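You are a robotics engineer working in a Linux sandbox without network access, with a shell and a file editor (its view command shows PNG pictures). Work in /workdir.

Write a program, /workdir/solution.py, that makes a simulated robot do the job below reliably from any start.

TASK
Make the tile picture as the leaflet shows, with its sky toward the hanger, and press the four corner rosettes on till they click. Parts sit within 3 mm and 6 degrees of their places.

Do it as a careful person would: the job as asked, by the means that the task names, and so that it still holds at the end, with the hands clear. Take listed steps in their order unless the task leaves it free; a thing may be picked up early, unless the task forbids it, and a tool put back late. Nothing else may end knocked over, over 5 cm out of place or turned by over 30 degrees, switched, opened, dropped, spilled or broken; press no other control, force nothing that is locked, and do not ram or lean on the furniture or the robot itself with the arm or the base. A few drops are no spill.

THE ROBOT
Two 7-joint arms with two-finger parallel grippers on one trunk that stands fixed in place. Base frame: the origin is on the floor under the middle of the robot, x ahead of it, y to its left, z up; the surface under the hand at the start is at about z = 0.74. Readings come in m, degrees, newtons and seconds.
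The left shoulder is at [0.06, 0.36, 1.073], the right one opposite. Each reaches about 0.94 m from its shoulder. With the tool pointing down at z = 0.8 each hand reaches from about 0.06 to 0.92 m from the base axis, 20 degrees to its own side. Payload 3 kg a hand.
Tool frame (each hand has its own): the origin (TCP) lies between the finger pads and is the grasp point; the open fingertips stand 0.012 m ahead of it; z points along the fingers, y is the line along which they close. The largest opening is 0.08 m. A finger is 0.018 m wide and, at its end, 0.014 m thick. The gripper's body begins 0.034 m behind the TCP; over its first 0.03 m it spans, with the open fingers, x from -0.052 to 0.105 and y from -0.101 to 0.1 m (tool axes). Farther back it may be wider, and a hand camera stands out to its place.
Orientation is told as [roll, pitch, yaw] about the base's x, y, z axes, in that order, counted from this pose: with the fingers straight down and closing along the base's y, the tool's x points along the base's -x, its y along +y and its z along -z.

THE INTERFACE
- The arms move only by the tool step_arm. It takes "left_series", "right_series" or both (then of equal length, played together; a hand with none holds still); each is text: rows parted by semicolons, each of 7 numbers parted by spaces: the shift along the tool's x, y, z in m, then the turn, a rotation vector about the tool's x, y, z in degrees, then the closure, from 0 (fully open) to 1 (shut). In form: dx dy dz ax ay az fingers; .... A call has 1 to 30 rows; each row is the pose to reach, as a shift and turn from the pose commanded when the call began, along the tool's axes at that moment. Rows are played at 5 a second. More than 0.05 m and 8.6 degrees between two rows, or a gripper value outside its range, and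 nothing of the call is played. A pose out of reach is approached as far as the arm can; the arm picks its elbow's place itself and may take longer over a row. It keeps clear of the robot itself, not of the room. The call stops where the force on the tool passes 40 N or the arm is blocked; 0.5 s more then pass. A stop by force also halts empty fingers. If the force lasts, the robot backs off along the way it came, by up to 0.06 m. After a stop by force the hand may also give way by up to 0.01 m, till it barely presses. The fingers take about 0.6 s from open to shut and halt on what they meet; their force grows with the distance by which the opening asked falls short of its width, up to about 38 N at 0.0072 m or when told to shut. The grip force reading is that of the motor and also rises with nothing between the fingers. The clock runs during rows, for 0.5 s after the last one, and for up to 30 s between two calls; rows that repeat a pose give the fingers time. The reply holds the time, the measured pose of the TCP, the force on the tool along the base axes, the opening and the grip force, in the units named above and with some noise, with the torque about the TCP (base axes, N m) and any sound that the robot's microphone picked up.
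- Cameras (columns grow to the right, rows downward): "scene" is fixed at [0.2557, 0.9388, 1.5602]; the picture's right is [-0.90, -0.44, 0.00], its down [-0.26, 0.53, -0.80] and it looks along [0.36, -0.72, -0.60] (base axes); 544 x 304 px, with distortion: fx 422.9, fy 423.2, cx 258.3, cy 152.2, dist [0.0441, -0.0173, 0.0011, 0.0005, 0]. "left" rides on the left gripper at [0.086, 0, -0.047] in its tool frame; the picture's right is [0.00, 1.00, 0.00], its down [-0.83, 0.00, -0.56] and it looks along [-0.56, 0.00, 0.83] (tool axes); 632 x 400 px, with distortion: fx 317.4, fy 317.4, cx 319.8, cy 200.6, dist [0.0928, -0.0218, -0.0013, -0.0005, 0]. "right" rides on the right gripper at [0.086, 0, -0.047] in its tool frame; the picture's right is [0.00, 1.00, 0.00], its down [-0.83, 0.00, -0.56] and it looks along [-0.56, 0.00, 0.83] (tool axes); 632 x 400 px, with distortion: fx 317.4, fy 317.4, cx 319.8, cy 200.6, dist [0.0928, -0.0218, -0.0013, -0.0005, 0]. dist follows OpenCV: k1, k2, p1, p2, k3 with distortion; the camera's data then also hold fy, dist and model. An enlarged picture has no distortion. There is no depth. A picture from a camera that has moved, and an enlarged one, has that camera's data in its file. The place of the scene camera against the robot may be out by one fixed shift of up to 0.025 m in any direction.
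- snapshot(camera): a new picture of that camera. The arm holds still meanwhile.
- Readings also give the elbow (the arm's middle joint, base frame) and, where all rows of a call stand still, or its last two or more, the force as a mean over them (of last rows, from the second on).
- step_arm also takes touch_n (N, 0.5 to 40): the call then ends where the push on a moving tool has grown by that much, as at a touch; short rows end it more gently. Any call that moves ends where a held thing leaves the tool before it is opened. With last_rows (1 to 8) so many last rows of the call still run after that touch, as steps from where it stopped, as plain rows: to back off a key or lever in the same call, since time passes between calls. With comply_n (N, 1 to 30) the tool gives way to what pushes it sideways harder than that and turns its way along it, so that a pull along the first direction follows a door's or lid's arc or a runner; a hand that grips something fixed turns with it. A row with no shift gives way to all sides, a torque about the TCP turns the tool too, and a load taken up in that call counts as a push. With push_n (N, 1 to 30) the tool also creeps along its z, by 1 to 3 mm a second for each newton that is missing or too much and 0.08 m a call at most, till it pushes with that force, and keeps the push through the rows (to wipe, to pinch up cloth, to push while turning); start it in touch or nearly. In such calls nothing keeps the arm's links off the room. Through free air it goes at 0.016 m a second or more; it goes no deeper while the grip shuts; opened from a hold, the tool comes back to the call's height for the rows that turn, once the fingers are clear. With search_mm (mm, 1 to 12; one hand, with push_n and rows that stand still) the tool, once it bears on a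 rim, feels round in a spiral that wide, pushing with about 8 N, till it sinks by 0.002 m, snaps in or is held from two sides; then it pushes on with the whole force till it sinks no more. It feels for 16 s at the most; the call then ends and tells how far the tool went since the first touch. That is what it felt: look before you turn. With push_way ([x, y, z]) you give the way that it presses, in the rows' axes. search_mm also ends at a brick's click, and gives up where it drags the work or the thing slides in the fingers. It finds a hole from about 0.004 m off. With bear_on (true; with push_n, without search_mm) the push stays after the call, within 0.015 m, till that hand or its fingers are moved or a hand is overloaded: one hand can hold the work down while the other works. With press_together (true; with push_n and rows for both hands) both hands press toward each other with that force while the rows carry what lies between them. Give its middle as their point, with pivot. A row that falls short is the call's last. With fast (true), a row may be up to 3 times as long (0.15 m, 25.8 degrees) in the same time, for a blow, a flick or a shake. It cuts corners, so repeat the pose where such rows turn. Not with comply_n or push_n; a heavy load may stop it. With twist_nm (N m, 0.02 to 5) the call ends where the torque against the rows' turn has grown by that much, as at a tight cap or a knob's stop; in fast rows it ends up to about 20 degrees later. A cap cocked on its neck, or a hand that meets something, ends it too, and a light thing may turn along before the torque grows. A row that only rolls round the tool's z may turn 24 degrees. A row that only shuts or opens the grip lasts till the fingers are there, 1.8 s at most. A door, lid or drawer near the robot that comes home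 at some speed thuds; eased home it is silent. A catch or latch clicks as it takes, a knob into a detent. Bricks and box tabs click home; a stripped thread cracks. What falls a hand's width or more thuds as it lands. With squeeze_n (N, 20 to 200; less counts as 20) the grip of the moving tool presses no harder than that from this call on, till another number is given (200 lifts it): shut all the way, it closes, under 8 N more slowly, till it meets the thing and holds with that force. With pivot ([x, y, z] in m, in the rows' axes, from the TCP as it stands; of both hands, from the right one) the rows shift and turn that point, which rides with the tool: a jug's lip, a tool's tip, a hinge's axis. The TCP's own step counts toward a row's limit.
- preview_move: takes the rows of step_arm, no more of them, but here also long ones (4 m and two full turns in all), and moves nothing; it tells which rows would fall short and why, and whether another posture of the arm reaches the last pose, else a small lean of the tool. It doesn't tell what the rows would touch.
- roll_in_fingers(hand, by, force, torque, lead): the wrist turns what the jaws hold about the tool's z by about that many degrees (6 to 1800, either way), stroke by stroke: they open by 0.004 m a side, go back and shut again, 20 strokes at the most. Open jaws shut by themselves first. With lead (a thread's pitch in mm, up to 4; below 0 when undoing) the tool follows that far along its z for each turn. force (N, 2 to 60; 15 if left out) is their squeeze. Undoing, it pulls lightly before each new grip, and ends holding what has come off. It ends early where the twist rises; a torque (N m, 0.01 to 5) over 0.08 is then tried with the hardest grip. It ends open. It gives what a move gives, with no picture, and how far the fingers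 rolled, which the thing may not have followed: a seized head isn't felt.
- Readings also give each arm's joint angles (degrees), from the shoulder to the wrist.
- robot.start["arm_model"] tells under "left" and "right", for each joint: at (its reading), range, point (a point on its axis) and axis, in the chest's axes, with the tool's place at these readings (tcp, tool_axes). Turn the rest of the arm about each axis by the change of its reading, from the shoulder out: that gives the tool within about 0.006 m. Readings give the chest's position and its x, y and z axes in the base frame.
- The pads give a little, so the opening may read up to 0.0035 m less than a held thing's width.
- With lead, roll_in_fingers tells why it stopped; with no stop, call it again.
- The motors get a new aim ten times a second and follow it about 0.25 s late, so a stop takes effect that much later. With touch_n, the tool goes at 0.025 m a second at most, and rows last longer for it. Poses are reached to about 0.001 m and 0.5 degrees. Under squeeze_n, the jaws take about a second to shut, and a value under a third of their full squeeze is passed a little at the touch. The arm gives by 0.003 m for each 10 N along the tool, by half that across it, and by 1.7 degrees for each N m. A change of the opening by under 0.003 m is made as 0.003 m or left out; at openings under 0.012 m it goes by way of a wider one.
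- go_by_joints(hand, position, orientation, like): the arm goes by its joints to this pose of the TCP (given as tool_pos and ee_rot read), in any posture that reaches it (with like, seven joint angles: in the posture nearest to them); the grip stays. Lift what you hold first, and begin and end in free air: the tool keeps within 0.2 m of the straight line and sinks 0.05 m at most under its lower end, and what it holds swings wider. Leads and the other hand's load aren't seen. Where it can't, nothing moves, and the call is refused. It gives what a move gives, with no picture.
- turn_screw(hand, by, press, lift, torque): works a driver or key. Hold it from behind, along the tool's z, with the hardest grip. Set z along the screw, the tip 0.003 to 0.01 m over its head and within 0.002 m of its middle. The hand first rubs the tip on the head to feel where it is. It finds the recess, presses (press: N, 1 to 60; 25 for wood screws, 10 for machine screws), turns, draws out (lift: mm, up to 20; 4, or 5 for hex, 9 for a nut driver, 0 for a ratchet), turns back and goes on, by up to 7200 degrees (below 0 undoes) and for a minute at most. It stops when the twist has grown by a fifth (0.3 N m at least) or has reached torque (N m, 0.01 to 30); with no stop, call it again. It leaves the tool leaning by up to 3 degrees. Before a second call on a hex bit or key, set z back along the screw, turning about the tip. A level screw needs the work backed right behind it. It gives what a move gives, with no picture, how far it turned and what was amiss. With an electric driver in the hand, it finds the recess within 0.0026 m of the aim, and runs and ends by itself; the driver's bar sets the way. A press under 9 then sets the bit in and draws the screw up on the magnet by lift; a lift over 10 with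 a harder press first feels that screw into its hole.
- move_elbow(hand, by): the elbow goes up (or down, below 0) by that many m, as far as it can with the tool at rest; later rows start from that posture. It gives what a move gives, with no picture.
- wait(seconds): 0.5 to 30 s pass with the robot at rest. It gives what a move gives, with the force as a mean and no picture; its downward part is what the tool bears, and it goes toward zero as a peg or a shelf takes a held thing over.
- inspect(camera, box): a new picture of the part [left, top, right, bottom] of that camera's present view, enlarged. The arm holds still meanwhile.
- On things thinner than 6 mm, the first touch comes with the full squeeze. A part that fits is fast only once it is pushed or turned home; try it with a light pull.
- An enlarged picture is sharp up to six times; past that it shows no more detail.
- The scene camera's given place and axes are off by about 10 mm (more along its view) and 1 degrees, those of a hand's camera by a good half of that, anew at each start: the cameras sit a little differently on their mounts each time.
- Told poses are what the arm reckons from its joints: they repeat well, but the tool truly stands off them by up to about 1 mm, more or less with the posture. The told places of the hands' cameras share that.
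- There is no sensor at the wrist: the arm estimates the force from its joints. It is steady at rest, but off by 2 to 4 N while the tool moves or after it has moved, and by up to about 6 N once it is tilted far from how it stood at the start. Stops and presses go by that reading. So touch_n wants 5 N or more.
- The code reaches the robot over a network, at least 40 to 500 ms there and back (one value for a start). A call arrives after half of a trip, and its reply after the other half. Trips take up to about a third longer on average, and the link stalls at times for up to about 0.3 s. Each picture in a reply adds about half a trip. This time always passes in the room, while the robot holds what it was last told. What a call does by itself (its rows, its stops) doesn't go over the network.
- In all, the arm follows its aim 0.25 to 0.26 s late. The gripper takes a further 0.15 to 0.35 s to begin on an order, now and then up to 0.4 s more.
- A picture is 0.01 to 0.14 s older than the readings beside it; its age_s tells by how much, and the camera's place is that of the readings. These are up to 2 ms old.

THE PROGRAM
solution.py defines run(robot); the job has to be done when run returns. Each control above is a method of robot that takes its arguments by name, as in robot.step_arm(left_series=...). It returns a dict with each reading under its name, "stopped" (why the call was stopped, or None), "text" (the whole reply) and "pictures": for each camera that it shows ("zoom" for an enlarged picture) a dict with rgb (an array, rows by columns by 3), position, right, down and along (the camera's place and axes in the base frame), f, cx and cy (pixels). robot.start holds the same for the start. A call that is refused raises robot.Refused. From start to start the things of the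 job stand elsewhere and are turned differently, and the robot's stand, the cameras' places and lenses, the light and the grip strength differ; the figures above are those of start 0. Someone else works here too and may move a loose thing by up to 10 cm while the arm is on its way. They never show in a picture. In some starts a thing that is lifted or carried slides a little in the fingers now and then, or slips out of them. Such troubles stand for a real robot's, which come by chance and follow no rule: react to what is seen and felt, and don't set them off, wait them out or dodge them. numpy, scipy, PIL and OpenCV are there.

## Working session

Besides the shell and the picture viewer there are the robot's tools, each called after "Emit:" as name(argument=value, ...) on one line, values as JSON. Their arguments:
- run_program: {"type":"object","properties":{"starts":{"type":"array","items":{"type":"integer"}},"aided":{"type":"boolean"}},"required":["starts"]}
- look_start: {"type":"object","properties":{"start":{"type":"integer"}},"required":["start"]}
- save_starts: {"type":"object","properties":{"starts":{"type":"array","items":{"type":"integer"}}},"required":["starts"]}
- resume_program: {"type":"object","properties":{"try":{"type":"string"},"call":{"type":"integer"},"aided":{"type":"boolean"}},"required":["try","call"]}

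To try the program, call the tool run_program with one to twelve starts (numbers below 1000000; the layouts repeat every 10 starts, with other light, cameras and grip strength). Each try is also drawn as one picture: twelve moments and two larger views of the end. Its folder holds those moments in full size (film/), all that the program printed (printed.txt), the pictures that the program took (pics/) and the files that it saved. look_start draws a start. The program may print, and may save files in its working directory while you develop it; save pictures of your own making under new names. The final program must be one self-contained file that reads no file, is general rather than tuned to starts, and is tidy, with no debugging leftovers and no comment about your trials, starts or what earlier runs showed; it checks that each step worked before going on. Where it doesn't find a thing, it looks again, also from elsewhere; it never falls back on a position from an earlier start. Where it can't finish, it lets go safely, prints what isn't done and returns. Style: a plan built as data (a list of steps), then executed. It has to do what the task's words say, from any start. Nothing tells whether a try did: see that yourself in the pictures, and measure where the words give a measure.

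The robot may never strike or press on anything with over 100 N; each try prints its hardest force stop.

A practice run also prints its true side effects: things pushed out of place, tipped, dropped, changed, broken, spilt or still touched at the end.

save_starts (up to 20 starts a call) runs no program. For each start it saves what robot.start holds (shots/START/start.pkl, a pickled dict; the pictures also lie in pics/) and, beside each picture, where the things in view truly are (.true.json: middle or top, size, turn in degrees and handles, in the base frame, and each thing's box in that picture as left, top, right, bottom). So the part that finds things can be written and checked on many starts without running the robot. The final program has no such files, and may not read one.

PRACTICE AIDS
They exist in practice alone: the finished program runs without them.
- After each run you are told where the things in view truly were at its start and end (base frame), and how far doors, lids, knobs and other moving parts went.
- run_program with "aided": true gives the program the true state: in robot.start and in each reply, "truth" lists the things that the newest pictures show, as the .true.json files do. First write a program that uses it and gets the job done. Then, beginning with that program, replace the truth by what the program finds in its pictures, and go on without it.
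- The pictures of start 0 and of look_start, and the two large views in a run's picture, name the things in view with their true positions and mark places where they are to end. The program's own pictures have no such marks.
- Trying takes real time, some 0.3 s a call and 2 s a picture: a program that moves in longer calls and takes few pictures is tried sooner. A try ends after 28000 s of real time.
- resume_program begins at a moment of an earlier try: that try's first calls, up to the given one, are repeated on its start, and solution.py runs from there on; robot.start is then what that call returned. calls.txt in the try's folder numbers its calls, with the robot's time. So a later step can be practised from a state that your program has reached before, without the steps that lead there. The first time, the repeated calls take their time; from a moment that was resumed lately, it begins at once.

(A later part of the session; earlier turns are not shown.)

```bash
cd /workdir/dev; cat src/30_vision.py
```

```text
# ---------------------------------------------------------------- seeing

CONTRAST = np.array([[0.8, -0.8, 0.0], [0.0, 0.6, -0.6], [0.3, 0.4, 0.2]], np.float32)
HUE_TOLERANCE = np.array([0.17, 0.26, 0.55], np.float32)


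def hue(rgb):
    r, g, b = np.moveaxis(np.log(np.asarray(rgb, np.float32) + 12), -1, 0)
    return np.stack([r - g, g - b, (r + g + b) / 3], -1) / HUE_TOLERANCE


def camera_pose(picture):
    axes = np.column_stack([picture["right"], picture["down"], picture["along"]])
    pose = frame(*(1000 * np.asarray(picture["position"])))
    pose[:3, :3] = Rotation.from_matrix(axes).as_matrix()
    return pose


class View:
    """A picture, the pose of its camera, and the things that rode on the hand when it was taken."""

    def __init__(self, picture, pose, riders=()):
        self.rgb, self.pose, self.riders = np.asarray(picture["rgb"]), pose, list(riders)
        self.focal = np.array([picture["f"], picture.get("fy", picture["f"])], np.float32)
        self.centre = np.array([picture["cx"], picture["cy"]], np.float32)
        self.dist = np.array(picture.get("dist", np.zeros(5)), np.float32)
        self.size = np.array(self.rgb.shape[1::-1])

    @cached_property
    def contrast(self):
        return cv2.GaussianBlur(self.rgb.astype(np.float32) @ CONTRAST.T, (0, 0), 0.8)

    @cached_property
    def likeness(self):
        """For each known colour, how well each pixel matches it; the table sets the white balance."""
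        hues = hue(cv2.GaussianBlur(self.rgb.astype(np.float32), (0, 0), 0.8))
        table = hue(COLOURS["table"])
        near = norm(hues - table, axis=2) < 2.2
        if near.any():
            hues += table - np.median(hues[near], axis=0)
        return np.stack([1 / (1 + 0.25 * ((hues - hue(rgb)) ** 2).sum(axis=2)) ** 2
                         for rgb in COLOURS.values()])

    def pixels(self, local):
        depth = np.maximum(local[..., 2], 1e-3)
        x, y = local[..., 0] / depth, local[..., 1] / depth
        k1, k2, p1, p2, k3 = self.dist
        r = np.minimum(x * x + y * y, 2.5)
        gain = 1 + r * (k1 + r * (k2 + r * k3))
        bent = [x * gain + 2 * p1 * x * y + p2 * (r + 2 * x * x),
                y * gain + 2 * p2 * x * y + p1 * (r + 2 * y * y)]
        return np.stack(bent, -1) * self.focal + self.centre

    def project(self, points):
        return self.pixels(apply(inv(self.pose), points))

    def inside(self, pixels, border=3):
        return ((pixels >= border) & (pixels < self.size - 1 - border)).all(axis=-1)

    def on_plane(self, pixels, z):
        (fx, fy), (cx, cy) = self.focal, self.centre
        matrix = np.array([[fx, 0, cx], [0, fy, cy], [0, 0, 1]], float)
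        flat = cv2.undistortPoints(np.asarray(pixels, float)[:, None], matrix, self.dist)[:, 0]
        rays = np.c_[flat, np.ones(len(flat))] @ self.pose[:3, :3].T
        eye = self.pose[:3, 3]
        return eye + rays * ((z - eye[2]) / np.minimum(rays[:, 2], -0.05))[:, None]

    def hidden(self, points, thing, margin):
        """Which points the thing, grown by margin, hides from the camera."""
        local = inv(thing.pose)
        eye = apply(local, self.pose[:3, 3])
        rays = apply(local, points) - eye
        hidden = np.zeros(len(rays), bool)
        passes = norm(np.cross(rays, eye), axis=1) / norm(rays, axis=1)
        near = np.flatnonzero(passes < norm(thing.shape.corners, axis=1).max() + 2)
        for planes in thing.shape.planes if len(near) else ():
            rate = rays[near] @ planes[:, :3].T
            meet = (margin - planes[:, 3] - planes[:, :3] @ eye) / np.where(rate == 0, 1e-9, rate)
            enter = np.where(rate < 0, meet, 0).max(axis=1)
            hidden[near] |= enter < np.minimum(np.where(rate >= 0, meet, 1).min(axis=1), 1)
        return hidden

    def visible(self, points, thing, others):
        shows = self.inside(self.project(points))
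        for other in [thing] + [t for t in list(others) + self.riders if t is not thing]:
            if shows.any():
                shows[shows] = ~self.hidden(points[shows], other, -0.4 if other is thing else 0.6)
        return shows

    def outline(self, thing, grow):
        """A mask of the pixels that the thing covers."""
        mask = np.zeros(self.rgb.shape[:2], np.uint8)
        for solid in thing.shape.solids:
            pixels = np.clip(self.project(apply(thing.pose, solid)), -4000, 4000)
            cv2.fillConvexPoly(mask, cv2.convexHull(pixels.round().astype(np.int32)), 1)
        return cv2.dilate(mask, np.ones((2 * grow + 1,) * 2, np.uint8)) > 0


class Edges:
    """The picture's contrast across each visible edge point of a group of things."""

    STEP = 0.5

    def __init__(self, view, group, others, reach):
        found, weights = [], []
        for thing in group:
            edges = thing.shape.edges_from(apply(inv(thing.pose), view.pose[:3, 3]))
            edges = np.c_[apply(thing.pose, edges[:, :3]), edges[:, 3:] @ thing.pose[:3, :3].T]
            found.append(edges[view.visible(edges[:, :3], thing, {*group, *others})])
            weights.append(np.full(len(found[-1]), 1.0 if thing is group[0] else 0.3))
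        points, directions = np.hsplit(np.vstack(found), 2)
        self.weight, self.count = np.concatenate(weights), len(points)
        if not self.count:
            return
        pixels = view.project(points)
        slopes = np.stack([view.project(points + 0.1 * e) - pixels for e in np.eye(3)], 2) / 0.1
        along = np.einsum("nij,nj->ni", slopes, directions)
        self.weight *= np.minimum(norm(along, axis=1) / norm(slopes[:, 0], axis=1), 1)
        along /= np.maximum(norm(along, axis=1), 1e-9)[:, None]
        across = along[:, ::-1] * (-1, 1)
        pull = np.einsum("ni,nij->nj", across, slopes)
        self.jacobian = np.c_[pull, np.cross(points, pull)]
        offsets = np.arange(-reach - 1, reach + 1 + self.STEP / 2, self.STEP)
        profile = 0
        for aside in (-1.2, 0, 1.2):
            at = (pixels + aside * along)[:, None] + offsets[:, None] * across[:, None]
            profile = profile + cv2.remap(view.contrast, at.astype(np.float32), None,
                                          cv2.INTER_CUBIC, borderMode=cv2.BORDER_REPLICATE) / 3
        self.offsets = offsets[1:-1]
        self.slope = norm(profile[:, 2:] - profile[:, :-2], axis=2)

    def peaks(self, width):
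        """Offset and strength of the likeliest edge near each point; strength 0 where none is."""
        left, middle, right = self.slope[:, :-2], self.slope[:, 1:-1], self.slope[:, 2:]
        strength = np.where((middle >= left) & (middle >= right), middle ** 2 / (middle ** 2 + 16), 0)
        near = np.exp(-0.5 * (self.offsets[1:-1] / width) ** 2)
        at = np.arange(self.count), np.argmax(strength * np.sqrt(middle) * near, axis=1)
        bend = np.minimum(left[at] - 2 * middle[at] + right[at], -1e-6)
        part = np.clip(0.5 * (left[at] - right[at]) / bend, -0.5, 0.5)
        return self.offsets[1:-1][at[1]] + self.STEP * part, strength[at]

    def equations(self, width):
        """Robust normal equations for a twist of the group about the base's origin."""
        if not self.count:
            return np.zeros((6, 6)), np.zeros(6)
        offset, strength = self.peaks(width)
        weight = self.weight * strength / (1 + (2 * offset / width) ** 2)
        weighted = self.jacobian.T * weight
        return weighted @ self.jacobian, weighted @ offset

    def votes(self, twists):
        """How much edge lies under the points after each of these twists."""
        if not self.count:
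            return np.zeros(len(twists))
        wide = cv2.blur(self.slope, (13, 1))
        ridge = self.weight[:, None] * np.maximum(self.slope - 0.7 * wide, 0) / (wide + 3)
        ridge = np.pad(cv2.GaussianBlur(ridge, (7, 1), 1.5), ((0, 0), (1, 1)))
        moved = twists.astype(np.float32) @ self.jacobian.T.astype(np.float32)
        column = np.clip((moved - self.offsets[0]) / self.STEP + 1.5, 0, ridge.shape[1] - 1)
        return ridge[np.arange(self.count), column.astype(np.int32)].sum(axis=1)


def edge_support(group, views, others):
    """The share of the visible edge points that have an edge under them, and their number."""
    hits = total = 0.0
    for edges in (Edges(view, group, others, 3) for view in views):
        if edges.count:
            offset, strength = edges.peaks(1.5)
            hits += (edges.weight * strength / (1 + (offset / 1.2) ** 4)).sum()
            total += edges.weight.sum()
    return hits / max(total, 1.0), total


def pixels_per_mm(thing, views):
    return max(view.focal[0] / norm(view.pose[:3, 3] - thing.pose[:3, 3]) for view in views)


def search_edges(group, views, others, ranges, hold=np.eye(4)):
    """Move the group to the best of a grid of poses; ranges is non-zero along up to three axes.

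    The axes are the group's own or, given its pose in a tool as hold, the tool's.
    """
    lead = group[0]
    axes = lead.pose @ inv(hold)
    lever = np.r_[1, 1, 1, [lead.shape.radius] * 3]
    travel = ranges * lever * pixels_per_mm(lead, views)
    counts = np.where(travel > 0.5, np.clip(np.ceil(travel / 1.2), 2, 10), 0).astype(int)
    twists = grid(*[np.arange(-n, n + 1) * r / max(n, 1) for n, r in zip(counts, ranges)])
    reach = int(min(norm(travel) + 4, 60))
    about_origin = twists @ adjoint(axes).T
    votes = sum(Edges(view, group, others, reach).votes(about_origin) for view in views)
    votes = votes * (1 - 0.03 * ((twists / ranges) ** 2).sum(axis=1))
    if votes.max() > 0:
        shift_group(group, axes @ from_twist(twists[np.argmax(votes)]) @ hold)


def fit_edges(group, views, others, doubt, hold=np.eye(4)):
    """Settle the group on the edges in the views; doubt is its spread about its present pose."""
    axes = expected = group[0].pose @ inv(hold)
    widest = np.clip(1.3 * pixels_per_mm(group[0], views), 2.5, 4)
    for width in (*np.geomspace(widest, 1, 5), 1):
        local = adjoint(axes)
        matrix = np.diag(doubt ** -2.0)
        vector = matrix @ to_twist(inv(axes) @ expected)
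        for view in views:
            h, g = Edges(view, group, others, int(2 * width + 1)).equations(width)
            matrix, vector = matrix + local.T @ h @ local, vector + local.T @ g
        axes = axes @ from_twist(np.linalg.solve(matrix, vector))
        shift_group(group, axes @ hold)
    return edge_support(group, views, others)


def group_skin(group):
    """The coloured points of a group in the frame of its first thing, less the covered ones."""
    skin = group[0].shape.skin
    for thing in group[1:]:
        pose, more = inv(group[0].pose) @ thing.pose, thing.shape.skin
        local = apply(inv(pose), skin[:, :3])
        under = (abs(local[:, :2]) < abs(thing.shape.corners[:, :2]).max(axis=0)).all(axis=1)
        more = more[more[:, 6] != COLOUR_INDEX["other"]][::3]
        more = np.c_[apply(pose, more[:, :3]), more[:, 3:6] @ pose[:3, :3].T, more[:, 6]]
        skin = np.vstack([skin[~under], more])
    return skin.astype(np.float32)


def colour_maps(skin, view, taken=()):
    """The view's likeness to each colour and, last, to none of the skin's; taken things are blank."""
    likeness = view.likeness.copy()
    for thing in taken:
        likeness[:, view.outline(thing, 1)] = 0
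    own = [i for i in np.unique(skin[:, 6]).astype(int) if i < len(COLOURS)]
    other = likeness[own].max(axis=0)
    other = 1 - other / (other + likeness[0] + 0.05)
    maps = np.concatenate([likeness, other[None]])
    maps[:, [0, -1]] = maps[:, :, [0, -1]] = 0.3
    return maps


def colour_scores(skin, poses, view, likeness):
    """For each pose, how well the colours of the points that face the camera match the picture."""
    colour = skin[:, 6].astype(int)
    rarity = np.bincount(colour)[colour].astype(np.float32) ** -0.3
    scores = []
    for chunk in np.array_split((inv(view.pose) @ poses).astype(np.float32), len(poses) // 2000 + 1):
        turn = chunk[:, :3, :3].transpose(0, 2, 1)
        points = skin[:, :3] @ turn + chunk[:, None, :3, 3]
        toward = -chunk[:, :3, 3] / norm(chunk[:, :3, 3], axis=1)[:, None]
        weight = np.maximum(np.einsum("pij,pj->pi", turn, toward) @ skin[:, 3:6].T, 0) ** 2 * rarity
        pixels = np.clip(view.pixels(points) + 0.5, 0, view.size - 1).astype(np.int32)
        match = likeness[colour, pixels[..., 1], pixels[..., 0]]
        scores.append((match * weight).sum(axis=1) / np.maximum(weight.sum(axis=1), 1e-6))
    return np.concatenate(scores)


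def colour_candidates(group, view, rests, taken, count):
    """Poses at which the group's colours fit the picture, starting from the given ways to rest."""
    shape, skin = group[0].shape, group_skin(group)
    likeness = colour_maps(skin, view, taken + view.riders)
    seeds = cv2.blur(likeness[-1], (11, 11)) < 0.4
    if not seeds.any():
        return []
    cell = max(4.0, shape.radius / 14)
    yaws = np.arange(0, shape.symmetry, 15 if shape.radius < 40 else 10)
    middle = np.array([0, 0, shape.height / 2])
    coarse = skin[np.random.default_rng(0).permutation(len(skin))[:130]]
    poses = []
    for rest in rests:
        top = apply(rest, shape.corners)[:, 2].max()
        places = view.on_plane(np.argwhere(seeds)[::2, ::-1], top)[:, :2]
        places = np.unique((places / cell).round(), axis=0) * cell
        places = places[norm(places - view.pose[:2, 3], axis=1) < 520]
        centred = frame(*-apply(rest, middle)[:2]) @ rest
        turns = yaws if tilt(rest) < 1 else np.arange(0, 360, 15)
        turned = np.array([frame(yaw=yaw) @ centred for yaw in turns])
        placed = np.tile(turned, (len(places), 1, 1))
        placed[:, :2, 3] += np.repeat(places, len(turns), axis=0)
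        poses.append(placed)
    poses = np.concatenate(poses)
    if not len(poses):
        return []
    scores = colour_scores(coarse, poses, view, likeness)
    random, found = np.random.default_rng(1), []
    while len(found) < count and scores.max() > 0.4:
        pose = poses[np.argmax(scores)]
        scores[norm(poses[:, :2, 3] - pose[:2, 3], axis=1) < 0.7 * shape.radius] = 0
        for size in (1, 0.7, 0.4, 0.2):
            steps = random.normal(size=(120, 6)) * size * spread(cell, cell, 0, 0, 0, 7)
            steps[0] = 0
            pivot = frame(*apply(pose, middle))
            near = pivot @ from_twist(steps) @ inv(pivot) @ pose
            fits = colour_scores(skin, near, view, likeness)
            pose = near[np.argmax(fits)]
        found.append((fits.max(), pose))
    return sorted(found, key=lambda pair: -pair[0])


def colour_match(group, views):
    """How well the group's colours match, over the views that hold it."""
    skin, pose = group_skin(group), group[0].pose
    seen = [view for view in views if view.inside(view.project(pose[:3, 3]), 10)]
    return np.mean([colour_scores(skin, pose[None], v, colour_maps(skin, v))[0] for v in seen] or [0.0])


def fills_its_length(rail, view):
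    """Whether both ends of the rail are as brown as the rest, as those of a shorter one are not."""
    skin = rail.shape.skin[rail.shape.skin[:, 6] == COLOUR_INDEX["brown"]]
    along, maps = skin[:, 0] / skin[:, 0].max(), colour_maps(skin, view)
    *ends, middle = [colour_scores(skin[zone], rail.pose[None], view, maps)[0]
                     for zone in (along < -0.75, along > 0.75, abs(along) < 0.5)]
    return min(ends) > 0.65 * middle


def look_alikes(shape):
    """The turns of a shape that leave its outline nearly as it was."""
    if shape is ROSETTE:
        return [frame(yaw=yaw) for yaw in range(0, 90, 15)]
    if is_tile(shape):
        return [frame(yaw=yaw) for yaw in range(0, 360, 90)]
    return [frame(), frame(yaw=180)]


def settle(group, views, others, play, doubt, any_turn=True):
    """Fit a group that lies within play of its pose. Returns its edge support and colour match."""
    lead, start, results = group[0], group[0].pose, []
    for turn in look_alikes(lead.shape) if any_turn else [frame()]:
        shift_group(group, start @ turn)
        search_edges(group, views, others, spread(play, play, 0, 0, 0, min(8, 80 * play / lead.shape.radius)))
        support, points = fit_edges(group, views, others, doubt)
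        support *= min(1.0, points / 25)
        results.append((support, colour_match(group, views), lead.pose))
    support, colour, pose = max(results, key=lambda r: r[0] + r[1])
    shift_group(group, pose)
    return support, colour
```

```bash
cd /workdir/dev; cat src/40_hands.py src/50_world.py
```

```text
# ---------------------------------------------------------------- the hands

DOWN = frame(pitch=180)
FULL_OPENING, FINGERTIP, FINGER_THICKNESS = 80.0, 12.0, 14.0
PAD_GIVE = 0.7                           # the opening reads this much under a held width
WRIST_BACK, WRIST_ASIDE = 207.0, 88.0    # from the TCP to the middle of the wrist
FULL_REACH, PICK_REACH, WORK_REACH = 717.0, 714.0, 700.0   # from the shoulder to the wrist
WRIST_MIDDLE, WRIST_RANGE = 45.0, 150.0
HAND_BODY = np.vstack([
    grid(span(-22, 22, 11), span(-101, 101, 11), [-34]), grid((-32, 32), span(-95, 95, 11), [-50]),
    grid((-52, -40), (-14, 0, 14), (-34, -72)), grid((40, 56, 72), (-14, 0, 14), [-48]),
    grid([88], (-14, 0, 14), [-34]), grid([105], (-14, 0, 14), (-48, -64))])


def tool_pose(x, y, z, yaw, lean=0.0):
    """A positive lean lifts the camera and points the fingers toward its side."""
    return frame(x, y, z, 0, lean, yaw) @ DOWN


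def finger_points(narrow, wide):
    """The underside of the fingers, over all openings from narrow to wide."""
    across = span(narrow / 2 + 1.5, wide / 2 + FINGER_THICKNESS, 3)
    one = np.vstack([grid(span(-6.5, 6.5, 3.3), across, [FINGERTIP]),
                     grid((-9, 9), across, (FINGERTIP - 2.5, 2, -8)),
                     grid((-11, 0, 11), [wide / 2 + 24], [-22])])
    return np.vstack([one, one * (1, -1, 1)])


def hand_points(narrow, wide):
    return np.vstack([finger_points(narrow, wide), HAND_BODY])


def finger_shape(gap):
    shape = Shape("fingers", 0)
    for side in (-1, 1):
        shape.solid(np.vstack([grid((-11, 11), side * (gap / 2 + np.array([-1.5, 15.5])), [13]),
                               grid((-14, 14), side * (gap / 2 + np.array([-1.5, 36])), [-45])]))
    return shape


def raised(pose, by):
    return frame(z=by) @ pose


class Hand:
    """One arm with its gripper and camera."""

    def __init__(self, robot, side):
        self.robot, self.side, self.sign = robot, side, 1 if side == "left" else -1
        chest = 1000 * np.array(robot.start["chest position"])
        self.shoulder = chest + 1000 * np.array(robot.start["arm_model"][side]["point"][0])
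        self.rest = tool_pose(self.shoulder[0] + 560, self.shoulder[1] + self.sign * 170, 1030, 0)
        self.read(robot.start)
        self.aim = self.pose    # the pose that the arm was last told
        self.closure = max(0.0, 1 - self.gap / FULL_OPENING)
        self.told_mount = inv(self.pose) @ camera_pose(robot.start["pictures"][side])
        self.mount_error = np.eye(4)
        self.held = self.hold = self.width = None   # the thing, its pose in the tool, the grip's width

    def read(self, reply):
        self.reply = reply
        position, turn = reply[f"{self.side}_tool_pos"], reply[f"{self.side}_ee_rot"]
        self.pose = frame(*(1000 * np.array(position)), *turn) @ DOWN
        self.gap = 1000 * reply[f"{self.side}_finger_gap"]
        self.joints = np.array(reply[f"{self.side}_joint angles"])

    def bearing(self, pose):
        x, y = pose[:2, 3] - self.shoulder[:2]
        return np.degrees(np.arctan2(y, x))

    def wrist_turn(self, pose):
        """How far the last joint is from the middle of its range."""
        return wrap(heading(pose @ DOWN) - self.bearing(pose) + self.sign * WRIST_MIDDLE)

    def reach(self, pose):
        to_flange = apply(pose, (0, 0, -WRIST_BACK)) - self.shoulder
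        along = to_flange @ pose[:3, 2]
        return np.hypot(along, norm(to_flange - along * pose[:3, 2]) - WRIST_ASIDE)

    def can_reach(self, pose, limit):
        return 330 < self.reach(pose) <= limit and abs(self.wrist_turn(pose)) <= WRIST_RANGE

    def path(self, start, end, step=36.0):
        """Poses from start to end that ease in and out, stay in reach and don't overturn the wrist."""
        ends = []
        for pose in (start, end):
            roll, pitch, _ = Rotation.from_matrix((pose @ DOWN)[:3, :3]).as_euler("xyz", degrees=True)
            yaw = self.wrist_turn(pose) + self.bearing(pose) - self.sign * WRIST_MIDDLE
            ends.append(np.r_[pose[:3, 3], roll, pitch, yaw])
        change = ends[1] - ends[0]
        count = int(np.ceil(max(norm(change[:3]) / step, norm(change[3:]) / 7.5, 1)))
        pace = np.minimum(np.minimum(np.arange(1, count + 3), np.arange(count + 2, 0, -1)), 2.0)
        poses = []
        for share in np.cumsum(pace) / pace.sum():
            pose = frame(*(ends[0] + share * change)) @ DOWN
            while self.reach(pose) > FULL_REACH:
                inward = self.shoulder[:2] - pose[:2, 3]
                pose[:2, 3] += inward / norm(inward)
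            poses.append(pose)
        return poses

    def play(self, poses, **options):
        """Go through the poses. Returns why the arm stopped early, or None."""
        for first in range(0, len(poses), 20):
            part = poses[first:first + 20]
            twists = [to_twist(inv(self.aim) @ pose) for pose in part]
            rows = [np.r_[t[:3] / 1000, np.degrees(t[3:]), self.closure] for t in twists]
            series = ";".join(" ".join(f"{value:.5f}" for value in row) for row in rows)
            self.read(self.robot.step_arm(**{f"{self.side}_series": series}, **options))
            stopped = self.reply["stopped"] or ("out of reach" if self.heard("out of reach") else None)
            miss = to_twist(inv(part[-1]) @ self.pose)
            if stopped or (abs(miss) > spread(2.5, 2.5, 2.5, 1.5, 1.5, 1.5)).any():
                self.aim = self.pose
            else:
                self.aim = part[-1] @ from_twist(miss * (0 if options else 0.3))
            self.check_grip()
            if stopped:
                return stopped
        return None

    def move(self, pose, step=36.0, **options):
        return self.play(self.path(self.aim, pose, step), **options)

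    def unwind(self):
        """Go to rest by the joints, into the posture that the arm began in."""
        turn = Rotation.from_matrix((self.rest @ DOWN)[:3, :3]).as_euler("xyz", degrees=True)
        self.read(self.robot.go_by_joints(
            hand=self.side, position=(self.rest[:3, 3] / 1000).tolist(), orientation=turn.tolist(),
            like=list(self.robot.start[f"{self.side}_joint angles"])))
        self.aim = self.pose
        self.check_grip()

    def check_grip(self):
        if self.held:
            self.held.pose = self.pose @ self.hold
            if self.gap < self.width - 3:
                name, self.held = self.held.shape.name, None
                raise Trouble(f"the {name} left the fingers")

    def set_opening(self, opening):
        self.closure = float(np.clip(1 - opening / FULL_OPENING, 0, 1))
        self.play([self.aim] * 3)

    def release(self, opening):
        self.held = None
        self.set_opening(opening)

    def heard(self, sound):
        return sound in self.reply["text"].lower()

    def look(self):
        picture = self.robot.snapshot(camera=self.side)["pictures"][self.side]
        told = camera_pose(picture)
        self.pose = told @ inv(self.told_mount)
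        riders = [Thing(finger_shape(self.gap), self.pose)]
        if self.held:
            self.held.pose = self.pose @ self.hold
            riders.append(Thing(self.held.shape, self.held.pose))
        return View(picture, told @ self.mount_error, riders)

    def looking_at(self, point, yaw, lean, away):
        """The tool pose that puts the point in the picture, a little over its middle."""
        pose = tool_pose(0, 0, 0, yaw, lean)
        pose[:3, 3] = point - apply(pose @ self.told_mount, (0, -0.1 * away, away))
        return pose


# ---------------------------------------------------------------- what lies where

NOMINAL_TABLE = 740.0
LYING = spread(5, 5, 0.7, 0.3, 0.3, 8)      # doubt about a thing that lies flat on the table
UNCALIBRATED = spread(8, 8, 5, 1, 1, 8)
FREE = spread(5, 5, 3, 6, 6, 8)


def footprints(things):
    """Each solid as its middle, its radius, the sides of its ground plan and its top."""
    found = []
    for thing in things:
        for solid in thing.shape.solids:
            corners = apply(thing.pose, solid)
            middle = corners[:, :2].mean(axis=0)
            found.append((middle, norm(corners[:, :2] - middle, axis=1).max(),
                          ConvexHull(corners[:, :2]).equations, corners[:, 2].max()))
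    return found


def outside(points, sides):
    """How far the points lie outside a convex ground plan; below 0 inside."""
    return (points[..., :2] @ sides[:, :2].T + sides[:, 2]).max(axis=-1)


def lift_needed(points, obstacles, table, margin):
    """How far the points must rise to be over the table and over all that is within margin."""
    lift = table - points[:, 2].min()
    low, high = points[:, :2].min(axis=0) - margin, points[:, :2].max(axis=0) + margin
    for middle, radius, sides, top in obstacles:
        if (middle + radius > low).all() and (middle - radius < high).all():
            over = outside(points, sides) < margin
            if over.any():
                lift = max(lift, top - points[over, 2].min())
    return lift


def calibrate(hand, views, things, table):
    """Adjust the camera's mount, the things and the table's height to the views of one hand."""
    slack = spread(0.4, 0.4, 0.4, 0.08, 0.08, 0.08)
    told = [view.pose @ inv(hand.mount_error) for view in views]
    doubt = np.r_[spread(6, 6, 6, 0.8, 0.8, 0.8), 1.5, np.tile(slack, len(views)),
                  np.tile(spread(10, 10, 1, 1, 1, 10)[[0, 1, 5]], len(things))]
    state = np.zeros(len(doubt))
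    state[:7] = np.r_[to_twist(hand.mount_error), table - NOMINAL_TABLE]
    seen = []
    for i, view in enumerate(views):
        for j, thing in enumerate(things):
            if view.inside(view.project(thing.points())).mean() > 0.8:
                twin = Thing(thing.shape, thing.pose)
                others = [other for other in things if other is not thing]
                search_edges([twin], [view], others, spread(13, 13, 0, 0, 0, 2.5))
                if fit_edges([twin], [view], others, UNCALIBRATED)[0] > 0.6:
                    matrix, _ = Edges(view, [twin], others, 3).equations(1.0)
                    local = adjoint(twin.pose)
                    seen.append((i, j, inv(view.pose) @ twin.pose, local.T @ matrix @ local / 4))
    if len({i for i, *_ in seen}) < 3:
        raise Trouble(f"the {hand.side} camera saw too little to be calibrated")
    for _ in range(8):
        cameras = [pose @ from_twist(state[:6] + state[7 + 6 * i:13 + 6 * i])
                   for i, pose in enumerate(told)]
        moves = state[7 + 6 * len(views):].reshape(-1, 3)
        poses = [frame(*(t.pose[:2, 3] + m[:2]), NOMINAL_TABLE + state[6],
                       yaw=heading(t.pose) + np.degrees(m[2])) for t, m in zip(things, moves)]
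        matrix, vector = np.diag(doubt ** -2.0), -state / doubt ** 2
        for i, j, in_camera, sureness in seen:
            miss = to_twist(inv(poses[j]) @ cameras[i] @ in_camera)
            slope = np.zeros((6, len(state)))
            slope[:, :6] = slope[:, 7 + 6 * i:13 + 6 * i] = -adjoint(inv(in_camera))
            first = 7 + 6 * len(views) + 3 * j
            slope[:3, [first, first + 1, 6]], slope[5, first + 2] = poses[j][:3, :3].T, 1
            weighted = slope.T @ sureness / (1 + miss @ sureness @ miss / 20)
            matrix, vector = matrix + weighted @ slope, vector + weighted @ miss
        state += np.linalg.solve(matrix, vector)
    hand.mount_error = from_twist(state[:6])
    for view, pose in zip(views, told):
        view.pose = pose @ hand.mount_error
    for thing, pose in zip(things, poses):
        thing.pose = pose
    return NOMINAL_TABLE + state[6]


class World:
    """The table, the board, the parts that are seated on it and the loose ones."""

    def __init__(self):
        self.table, self.table_sides, self.leaflet = NOMINAL_TABLE, None, []
        self.board, self.seated, self.loose = None, {}, []

    @property
    def assembly(self):
        return [self.board, *self.seated.values()] if self.board else []

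    @property
    def things(self):
        return self.assembly + self.loose

    def obstacles(self, *but):
        return footprints([t for t in self.things + self.leaflet if t not in but])

    def lift(self, points, obstacles, margin):
        return lift_needed(points, obstacles, self.table, margin)

    def on_table(self, thing):
        return tilt(thing.pose) < 2 and abs(thing.pose[2, 3] - self.table) < 3.5

    def flat(self, pose):
        return frame(*pose[:2, 3], self.table, yaw=heading(pose))

    def confirm(self, group, views, play=4.0):
        """Fit the group anew; if the views don't bear it out, it keeps its pose."""
        lead, start, results = group[0], group[0].pose, []
        loose, lying = lead.shape is not BOARD, self.on_table(lead)
        for height in (0, 1.5, -1.5):
            shift_group(group, raised(self.flat(start) if lying else start, height))
            support, colour = settle(group, views, self.things, play, LYING if lying else FREE, loose)
            results.append((support, colour, lead.pose))
            if support > 0.72:
                break
        support, colour, pose = max(results, key=lambda result: result[0])
        borne_out = support > 0.5 and (colour > 0.5 or not loose)
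        shift_group(group, pose if borne_out else start)
        return borne_out

    def map_table(self, views):
        """Find the table's outline, and the foot of the leaflet that leans back behind the parts."""
        xs, ys = span(380, 1100, 4), span(-850, 850, 4)
        cells = grid(xs, ys, [self.table])
        bare, paper = np.zeros(len(cells), bool), np.zeros(len(cells), bool)
        for view in views:
            pixels = view.project(cells)
            shows = view.inside(pixels)
            u, v = pixels[shows].astype(int).T
            free = ~np.any([view.outline(t, 6) for t in view.riders + self.things], axis=0)[v, u]
            bare[shows] |= free & (view.likeness[0, v, u] > 0.6)
            paper[shows] |= free & (view.likeness[COLOUR_INDEX["white"], v, u] > 0.4)

        def largest(mask):
            mask = mask.reshape(len(xs), len(ys)).astype(np.uint8)
            mask = cv2.morphologyEx(mask, cv2.MORPH_OPEN, np.ones((2, 2), np.uint8))
            mask = cv2.morphologyEx(mask, cv2.MORPH_CLOSE, np.ones((5, 5), np.uint8))
            _, labels, stats, _ = cv2.connectedComponentsWithStats(mask)
            areas = np.r_[0, stats[1:, cv2.CC_STAT_AREA]]
            return cells[labels.ravel() == areas.argmax(), :2] if areas.max() > 150 else None

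        top = largest(bare)
        if top is None:
            raise Trouble("the table was not seen")
        self.table_sides = ConvexHull(top).equations
        sheet = largest(paper & ~bare & (outside(cells, self.table_sides) < 0))
        if sheet is not None:
            hull = ConvexHull(sheet)
            lengths = norm(np.subtract(*sheet[hull.simplices.T]), axis=1)
            *normal, offset = hull.equations[np.argmax(lengths * -hull.equations[:, 0] ** 3)]
            pose = frame(*(-offset * np.array(normal)), self.table,
                         yaw=np.degrees(np.arctan2(-normal[1], -normal[0])))
            along = apply(inv(pose), np.c_[sheet, np.zeros(len(sheet))])[:, 1]
            shape = Shape("leaflet", 0)
            for back in range(0, 150, 15):
                shape.solid(grid((back, 260), (along.min() - 15, along.max() + 15), (0, 2 * back + 25)))
            self.leaflet = [Thing(shape, pose)]

    def detect(self, group, views, count, doubt):
        """The best poses for up to count more things like the group's first."""
        lead, start, found = group[0], group[0].pose, []
        others = [t for t in self.things if t not in group]
        taken = [t for t in others if t is not self.board or not self.seated]
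        for view in views:
            for score, pose in colour_candidates(group, view, [frame(z=self.table)], taken, count + 3):
                if score > 0.52 and outside(pose[:3, 3], self.table_sides) < 20:
                    shift_group(group, pose)
                    support, colour = settle(group, [view], others, 5, doubt, lead.shape is not ROSETTE)
                    whole = view.inside(view.project(lead.points())).mean() > 0.9
                    if lead.shape is LONG_RAIL:
                        whole = whole and fills_its_length(lead, view)
                    if support > 0.55 and colour > 0.55 and whole:
                        found.append((support + 2 * colour, lead.pose))
        shift_group(group, start)
        best = []
        for score, pose in sorted(found, key=lambda pair: -pair[0]):
            if all(distance(pose, other) > 20 for _, other in best):
                best.append((score, pose))
        return best[:count]

    def find_board(self, views, doubt):
        group = self.assembly or [Thing(BOARD, np.eye(4))]
        for _, pose in self.detect(group, views, 1, doubt):
            shift_group(group, pose)
            self.board = group[0]
            return True
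        return False

    def find_missing(self, views, missing, doubt):
        """Look for loose parts of these shapes in the views; returns those still missing."""
        missing = list(missing)
        for kinds in (TILES.values(), [LONG_RAIL], [SHORT_RAIL], [ROSETTE]):
            if SHORT_RAIL in kinds and LONG_RAIL in missing:
                continue    # a piece of a long rail would pass for a short one
            found = [(score, Thing(shape, pose)) for shape in kinds if shape in missing
                     for score, pose in self.detect([Thing(shape, np.eye(4))], views,
                                                    missing.count(shape), doubt)]
            for _, thing in sorted(found, key=lambda pair: -pair[0]):
                if all(distance(thing.pose, other.pose) > 20 for other in self.loose):
                    self.loose.append(thing)
                    missing.remove(thing.shape)
        return missing
```

```bash
cd /workdir/dev; cat src/60_plan.py
```

```text
# ---------------------------------------------------------------- the plan

# place: in the board's frame. The part goes down at the offset enter, clear of its neighbours. At
# the height slide_at it moves to the offset end, which pushes it against them, and goes on down.
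# play: the least and the most that it may then be off its place. clicks: it is a push fit.
Step = namedtuple("Step", "name shape place enter end slide_at play clicks")
PICTURE = (("sun", "palm", "cloud"), ("boat", "trunk", "hut"))    # the leaflet's rows, hanger up


def build_plan():
    plan = []
    for row, names in enumerate(PICTURE):
        for column, name in enumerate(names):
            place = frame((2 * column + 1) * TILE - RECESS[0], RECESS[1] - (2 * row + 1) * TILE, FLOOR)
            plan.append(Step(f"{name} tile", TILES[name], place,
                             enter=((2, 5, 4)[column], (-2, -5)[row]),
                             end=((2, -1, -1)[column], (-2, 1)[row]), slide_at=4.5,
                             play=((-1.1, (-4, -2.5)[row]), ((4, 4, 3)[column], 1.1)), clicks=False))
    for name, shape, x, y in (("top", LONG_RAIL, 0, 1), ("bottom", LONG_RAIL, 0, -1),
                              ("left", SHORT_RAIL, -1, 0), ("right", SHORT_RAIL, 1, 0)):
        place = frame(x * RAIL_LINE[0], y * RAIL_LINE[1], RIM, yaw=np.degrees(np.arctan2(-x, y)))
        plan.append(Step(f"{name} rail", shape, place, enter=(0.6 * x, 0.6 * y), end=(0, 0),
                         slide_at=5.0, play=((-2, -2), (2, 2)), clicks=False))
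    for name, x, y in (("top left", -1, 1), ("top right", 1, 1),
                       ("bottom left", -1, -1), ("bottom right", 1, -1)):
        place = frame(x * RAIL_LINE[0], y * RAIL_LINE[1], RIM)
        plan.append(Step(f"{name} rosette", ROSETTE, place, enter=(2.5 * x, 2.5 * y),
                         end=(-0.5 * x, -0.5 * y), slide_at=12.5, play=((-2, -2), (2, 2)), clicks=True))
    return plan


def off_place(board, step, part):
    """How far the part is from the step's place, as a shift along the board's axes and a turn."""
    on_board = inv(board.pose) @ part.pose
    turn = wrap(heading(on_board) - heading(step.place), step.shape.symmetry)
    return on_board[:3, 3] - step.place[:3, 3], turn, tilt(on_board)


# ---------------------------------------------------------------- grasps

# pose: of the tool in the thing's frame.
Grasp = namedtuple("Grasp", "pose width cost")
RELEASE_ROOM = 5.0


def grasp_at(x, y, tip, yaw, lean):
    """The tool over (x, y) with the lowest point of its fingers at the height tip."""
    pose = tool_pose(0, 0, 0, yaw, lean)
    pose[:2, 3] = (x, y) - apply(pose, (0, 0, FINGERTIP - 5))[:2]
    pose[2, 3] = tip - apply(pose, finger_points(0, 0))[:, 2].min()
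    return pose


def part_grasps(shape, leans=(0,)):
    if shape is ROSETTE:
        yaws, middle, width, slides, tips = range(0, 360, 30), 0, 2 * HEAD, (0,), (FOOT_HEIGHT + 1.6,)
    elif is_tile(shape):
        yaws, middle, width, tips = range(0, 360, 90), 0, 2 * TILE, (3.5, 5.0)
        slides = (0, -13, 13)
    else:
        yaws, middle, width, tips = (0, 180), -LIP / 2, 2 * RAIL + LIP, (9.8,)
        slides = (0, -12, 12, -25, 25)
    grasps = []
    for yaw, slide, tip, lean in itertools.product(yaws, slides, tips, leans):
        x, y, _ = apply(frame(y=middle, yaw=yaw), (slide, 0, 0))
        cost = 0.4 * abs(slide) + 2 * (tip - tips[0]) + 0.6 * lean
        grasps.append(Grasp(grasp_at(x, y, tip - min(lean / 6, tip - 2), yaw, lean), width, cost))
    return grasps


def board_grasps(world):
    """The board is led by two neighbouring pegs, or by a rail that sits on it."""
    grasps, (x, y) = [], RAIL_LINE
    pairs = [((x, -DOWEL[1]), (x, DOWEL[1])), ((x, DOWEL[1]), (x, y)), ((DOWEL[0], y), (x, y))]
    for pair, sign, flip in itertools.product(pairs, grid((-1, 1), (-1, 1)), (-90, 90)):
        a, b = np.array(pair) * sign
        middle = (a + b) / 2 + 2 * sign * (a == b)
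        yaw = np.degrees(np.arctan2(*(b - a)[::-1])) + flip
        grasps.append(Grasp(grasp_at(*middle, RIM + 2, yaw, 0), norm(b - a) + 2 * PEG_RADIUS, 0))
    for rail in world.seated.values():
        if rail.shape in (LONG_RAIL, SHORT_RAIL):
            on_board = inv(world.board.pose) @ rail.pose
            grasps += [g._replace(pose=on_board @ g.pose) for g in part_grasps(rail.shape)]
    return grasps


def strain(hand, pose):
    return 0.15 * max(0.0, hand.reach(pose) - 660) + 0.02 * abs(hand.wrist_turn(pose))


def pick_opening(world, grasp, pose, obstacles):
    """The widest opening with which the hand gets down to this pose, or None."""
    for room, margin in ((18, 3.0), (10, 2.0), (6, 0.8)):
        opening = min(grasp.width + room, FULL_OPENING)
        if world.lift(apply(pose, hand_points(grasp.width + 2, opening)), obstacles, margin) < -1:
            return opening
    return None


Pick = namedtuple("Pick", "cost hand grasp opening")


def possible_picks(world, hands, thing, grasps):
    """Every way to take the thing, the easiest first."""
    obstacles, picks = world.obstacles(thing), []
    for grasp, hand in itertools.product(grasps, hands):
        pose = thing.pose @ grasp.pose
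        if hand.can_reach(pose, PICK_REACH):
            opening = pick_opening(world, grasp, pose, obstacles)
            if opening:
                tight = max(0.0, 14 - (opening - grasp.width))
                picks.append(Pick(grasp.cost + strain(hand, pose) + tight, hand, grasp, opening))
    return sorted(picks, key=lambda pick: pick.cost)


def beside(world, tool, offset):
    """The pose shifted along the board's x and y."""
    return frame(*(world.board.pose[:3, :2] @ offset)) @ tool


def fall_height(world, step, tool, width, obstacles):
    """How far over its place a part has to be let go, for the fingers to have room."""
    fingers = hand_points(width, width + RELEASE_ROOM)
    at_entry, at_end = (world.lift(apply(beside(world, tool, offset), fingers), obstacles, 1.2) + 0.8
                        for offset in (step.enter, step.end))
    return max(0.0, at_end, at_entry if at_entry > step.slide_at else 0.0)


def best_seating(world, hand, step, hold, width, obstacles, limit=WORK_REACH):
    """The cost and the part's turn for seating a part that is held so, or None."""
    options = []
    for yaw in range(0, 360, step.shape.symmetry):
        tool = world.board.pose @ step.place @ frame(yaw=yaw) @ inv(hold)
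        if hand.can_reach(tool, limit) and tilt(tool @ DOWN) < 12:
            fall = fall_height(world, step, tool, width, obstacles)
            if fall <= (7.5 if is_tile(step.shape) else 1.0):
                inward = (world.board.pose[:2, 3] - tool[:2, 3]) @ tool[:2, 0]
                options.append((3 * fall + strain(hand, tool) - 0.03 * inward, frame(yaw=yaw)))
    return min(options, key=lambda option: option[0], default=None)


def seating_costs(world, hands, step, part):
    """For the hands and grasps that can seat the part well, the cost of doing so."""
    obstacles, costs = world.obstacles(part), {}
    for (i, grasp), hand in itertools.product(enumerate(part_grasps(step.shape)), hands):
        seating = best_seating(world, hand, step, inv(grasp.pose), grasp.width, obstacles)
        if seating:
            costs[hand, i] = seating[0] + grasp.cost
    least = min(costs.values(), default=0)
    return {key: cost for key, cost in costs.items() if cost < least + 14}


def direct_pick(world, part, costs):
    """The best pick from which the same hand can seat the part, or None."""
    grasps = part_grasps(part.shape)
    picks = [pick for (hand, i), cost in costs.items()
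             for pick in possible_picks(world, [hand], part, [grasps[i]._replace(cost=cost)])]
    return min(picks, key=lambda pick: pick.cost, default=None)


def free_spots(world, part, keep_clear=()):
    """Poses on the table with room round the part, nearest to it first."""
    half = abs(part.shape.corners[:, :2]).max(axis=0)
    plan = grid(span(-half[0], half[0], 12), span(-half[1], half[1], 12), [0])
    places = grid(span(440, 800, 15), span(-560, 560, 15))
    obstacles = world.obstacles(part) + list(keep_clear)
    spots = []
    for yaw in range(0, part.shape.symmetry, 30):
        points = places[:, None] + apply(frame(yaw=yaw), plan)[:, :2]
        room = -outside(points, world.table_sides).max(axis=1) - 10
        for middle, radius, sides, _ in obstacles:
            near = norm(places - middle, axis=1) < radius + part.shape.radius + 40
            room[near] = np.minimum(room[near], outside(points[near], sides).min(axis=1))
        cost = (0.1 * norm(places - part.pose[:2, 3], axis=1) + 2 * np.maximum(32 - room, 0)
                + 0.05 * abs(wrap(yaw - heading(part.pose), part.shape.symmetry)))
        spots += [(c, x, y, yaw) for c, (x, y) in zip(cost[room > 12], places[room > 12])]
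    return [(x, y, yaw) for _, x, y, yaw in sorted(spots)]


def anywhere(x, y, pose):
    return True


def good_for(world, part, costs):
    """A test for spots from which the part can go straight to its place; pose None asks roughly."""
    shoulders = np.array([hand.shoulder[:2] for hand, _ in costs])

    def useful(x, y, pose):
        if pose is None:
            return norm(shoulders - (x, y), axis=1).min() < 770
        before, part.pose = part.pose, pose
        pick = direct_pick(world, part, costs)
        part.pose = before
        return pick is not None and pick.opening > pick.grasp.width + 9

    return useful


def spot_for(world, hand, part, hold, width, spots, useful):
    """The first of the spots at which the hand can set the part down and that is useful."""
    obstacles = world.obstacles(part)
    for x, y, yaw in spots:
        if np.hypot(*((x, y) - hand.shoulder[:2])) > 770 or not useful(x, y, None):
            continue
        for turn in range(0, 360, part.shape.symmetry):
            pose = frame(x, y, world.table, yaw=yaw + turn)
            tool = pose @ inv(hold)
            if (hand.can_reach(tool, WORK_REACH)
                    and world.lift(apply(tool, hand_points(width, width + 10)), obstacles, 5) < 0
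                    and useful(x, y, pose)):
                return pose
    return None


def possible_push(world, hands, tile, step, way):
    """The hand and the poses between which shut fingers push a tile home along way, or None."""
    obstacles, options = world.obstacles(tile), []
    home = world.board.pose @ step.place
    short = (inv(home) @ tile.pose)[:2, 3] @ -way
    reach = TILE + FINGER_THICKNESS
    for hand, slide, flip, tip in itertools.product(hands, (0, -13, 13), (-90, 90), (4.0, 7.0, 11.5)):
        yaw = np.degrees(np.arctan2(way[1], way[0])) + flip
        start, end = (home @ grasp_at(*(slide * way[::-1] - back * way), tip, yaw, 0)
                      for back in (reach + short + 5, reach - 0.5))
        if hand.can_reach(end, PICK_REACH) and all(
                world.lift(apply(tool, hand_points(0, 0)), obstacles, 1.2) < -0.8 for tool in (start, end)):
            options.append((abs(slide) + 4 * tip + strain(hand, end), hand, start, end))
    return min(options, key=lambda option: option[0])[1:] if options else None


def board_in_reach(hands, pose, steps, limit):
    """Whether some hand can work on the place of each step with the board at this pose."""
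    places = apply(pose, [step.place[:3, 3] for step in steps])
    shoulders = np.array([hand.shoulder for hand in hands])
    aside = norm(places[:, None, :2] - shoulders[:, :2], axis=2).min(axis=1) - WRIST_ASIDE
    below = shoulders[0, 2] - places[:, 2] - WRIST_BACK - 15
    return np.hypot(aside, below).max() <= limit


def board_ground(pose):
    return apply(pose, BOARD.corners)


def board_move(world, hands, steps):
    """The cheapest way to draw the board into reach: pick, goal, swept ground, parts in the way."""
    start, options = world.board.pose, []
    for dx, dy, yaw in grid(span(-200, 0, 10), span(-140, 140, 14), span(-45, 45, 15)):
        goal = frame(dx, dy) @ start @ frame(yaw=yaw)
        if (board_in_reach(hands, goal, steps, WORK_REACH - 14)
                and outside(board_ground(goal), world.table_sides).max() < -25):
            options.append((np.hypot(dx, dy) + 0.8 * abs(yaw), goal))
    moves = []
    for cost, goal in sorted(options, key=lambda option: option[0])[:300]:
        halfway = start @ from_twist(to_twist(inv(start) @ goal) / 2)
        ground = np.vstack([board_ground(pose) for pose in (start, halfway, goal)])
        sides = ConvexHull(ground[:, :2]).equations
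        at_goal = ConvexHull(np.vstack([board_ground(halfway), board_ground(goal)])[:, :2]).equations
        in_way = [t for t in world.loose if world.on_table(t)
                  and outside(apply(t.pose, t.shape.edges[:, :3]), at_goal).min() < 14]
        moves.append((cost + 70 * len(in_way), goal, sides, in_way))
    for _, goal, sides, in_way in sorted(moves, key=lambda move: move[0]):
        for pick in possible_picks(world, hands, world.board, board_grasps(world)):
            obstacles = world.obstacles(*world.assembly, *in_way)
            tools = pick.hand.path(start @ pick.grasp.pose, goal @ pick.grasp.pose, 10)
            points = hand_points(pick.grasp.width, pick.opening)
            if (pick.hand.can_reach(tools[-1], WORK_REACH)
                    and all(world.lift(apply(tool, points), obstacles, 3) < 0 for tool in tools)):
                return pick, goal, (goal[:2, 3], 400.0, sides, world.table + RIM), in_way
    raise Trouble("there is no way to draw the board into reach")
```

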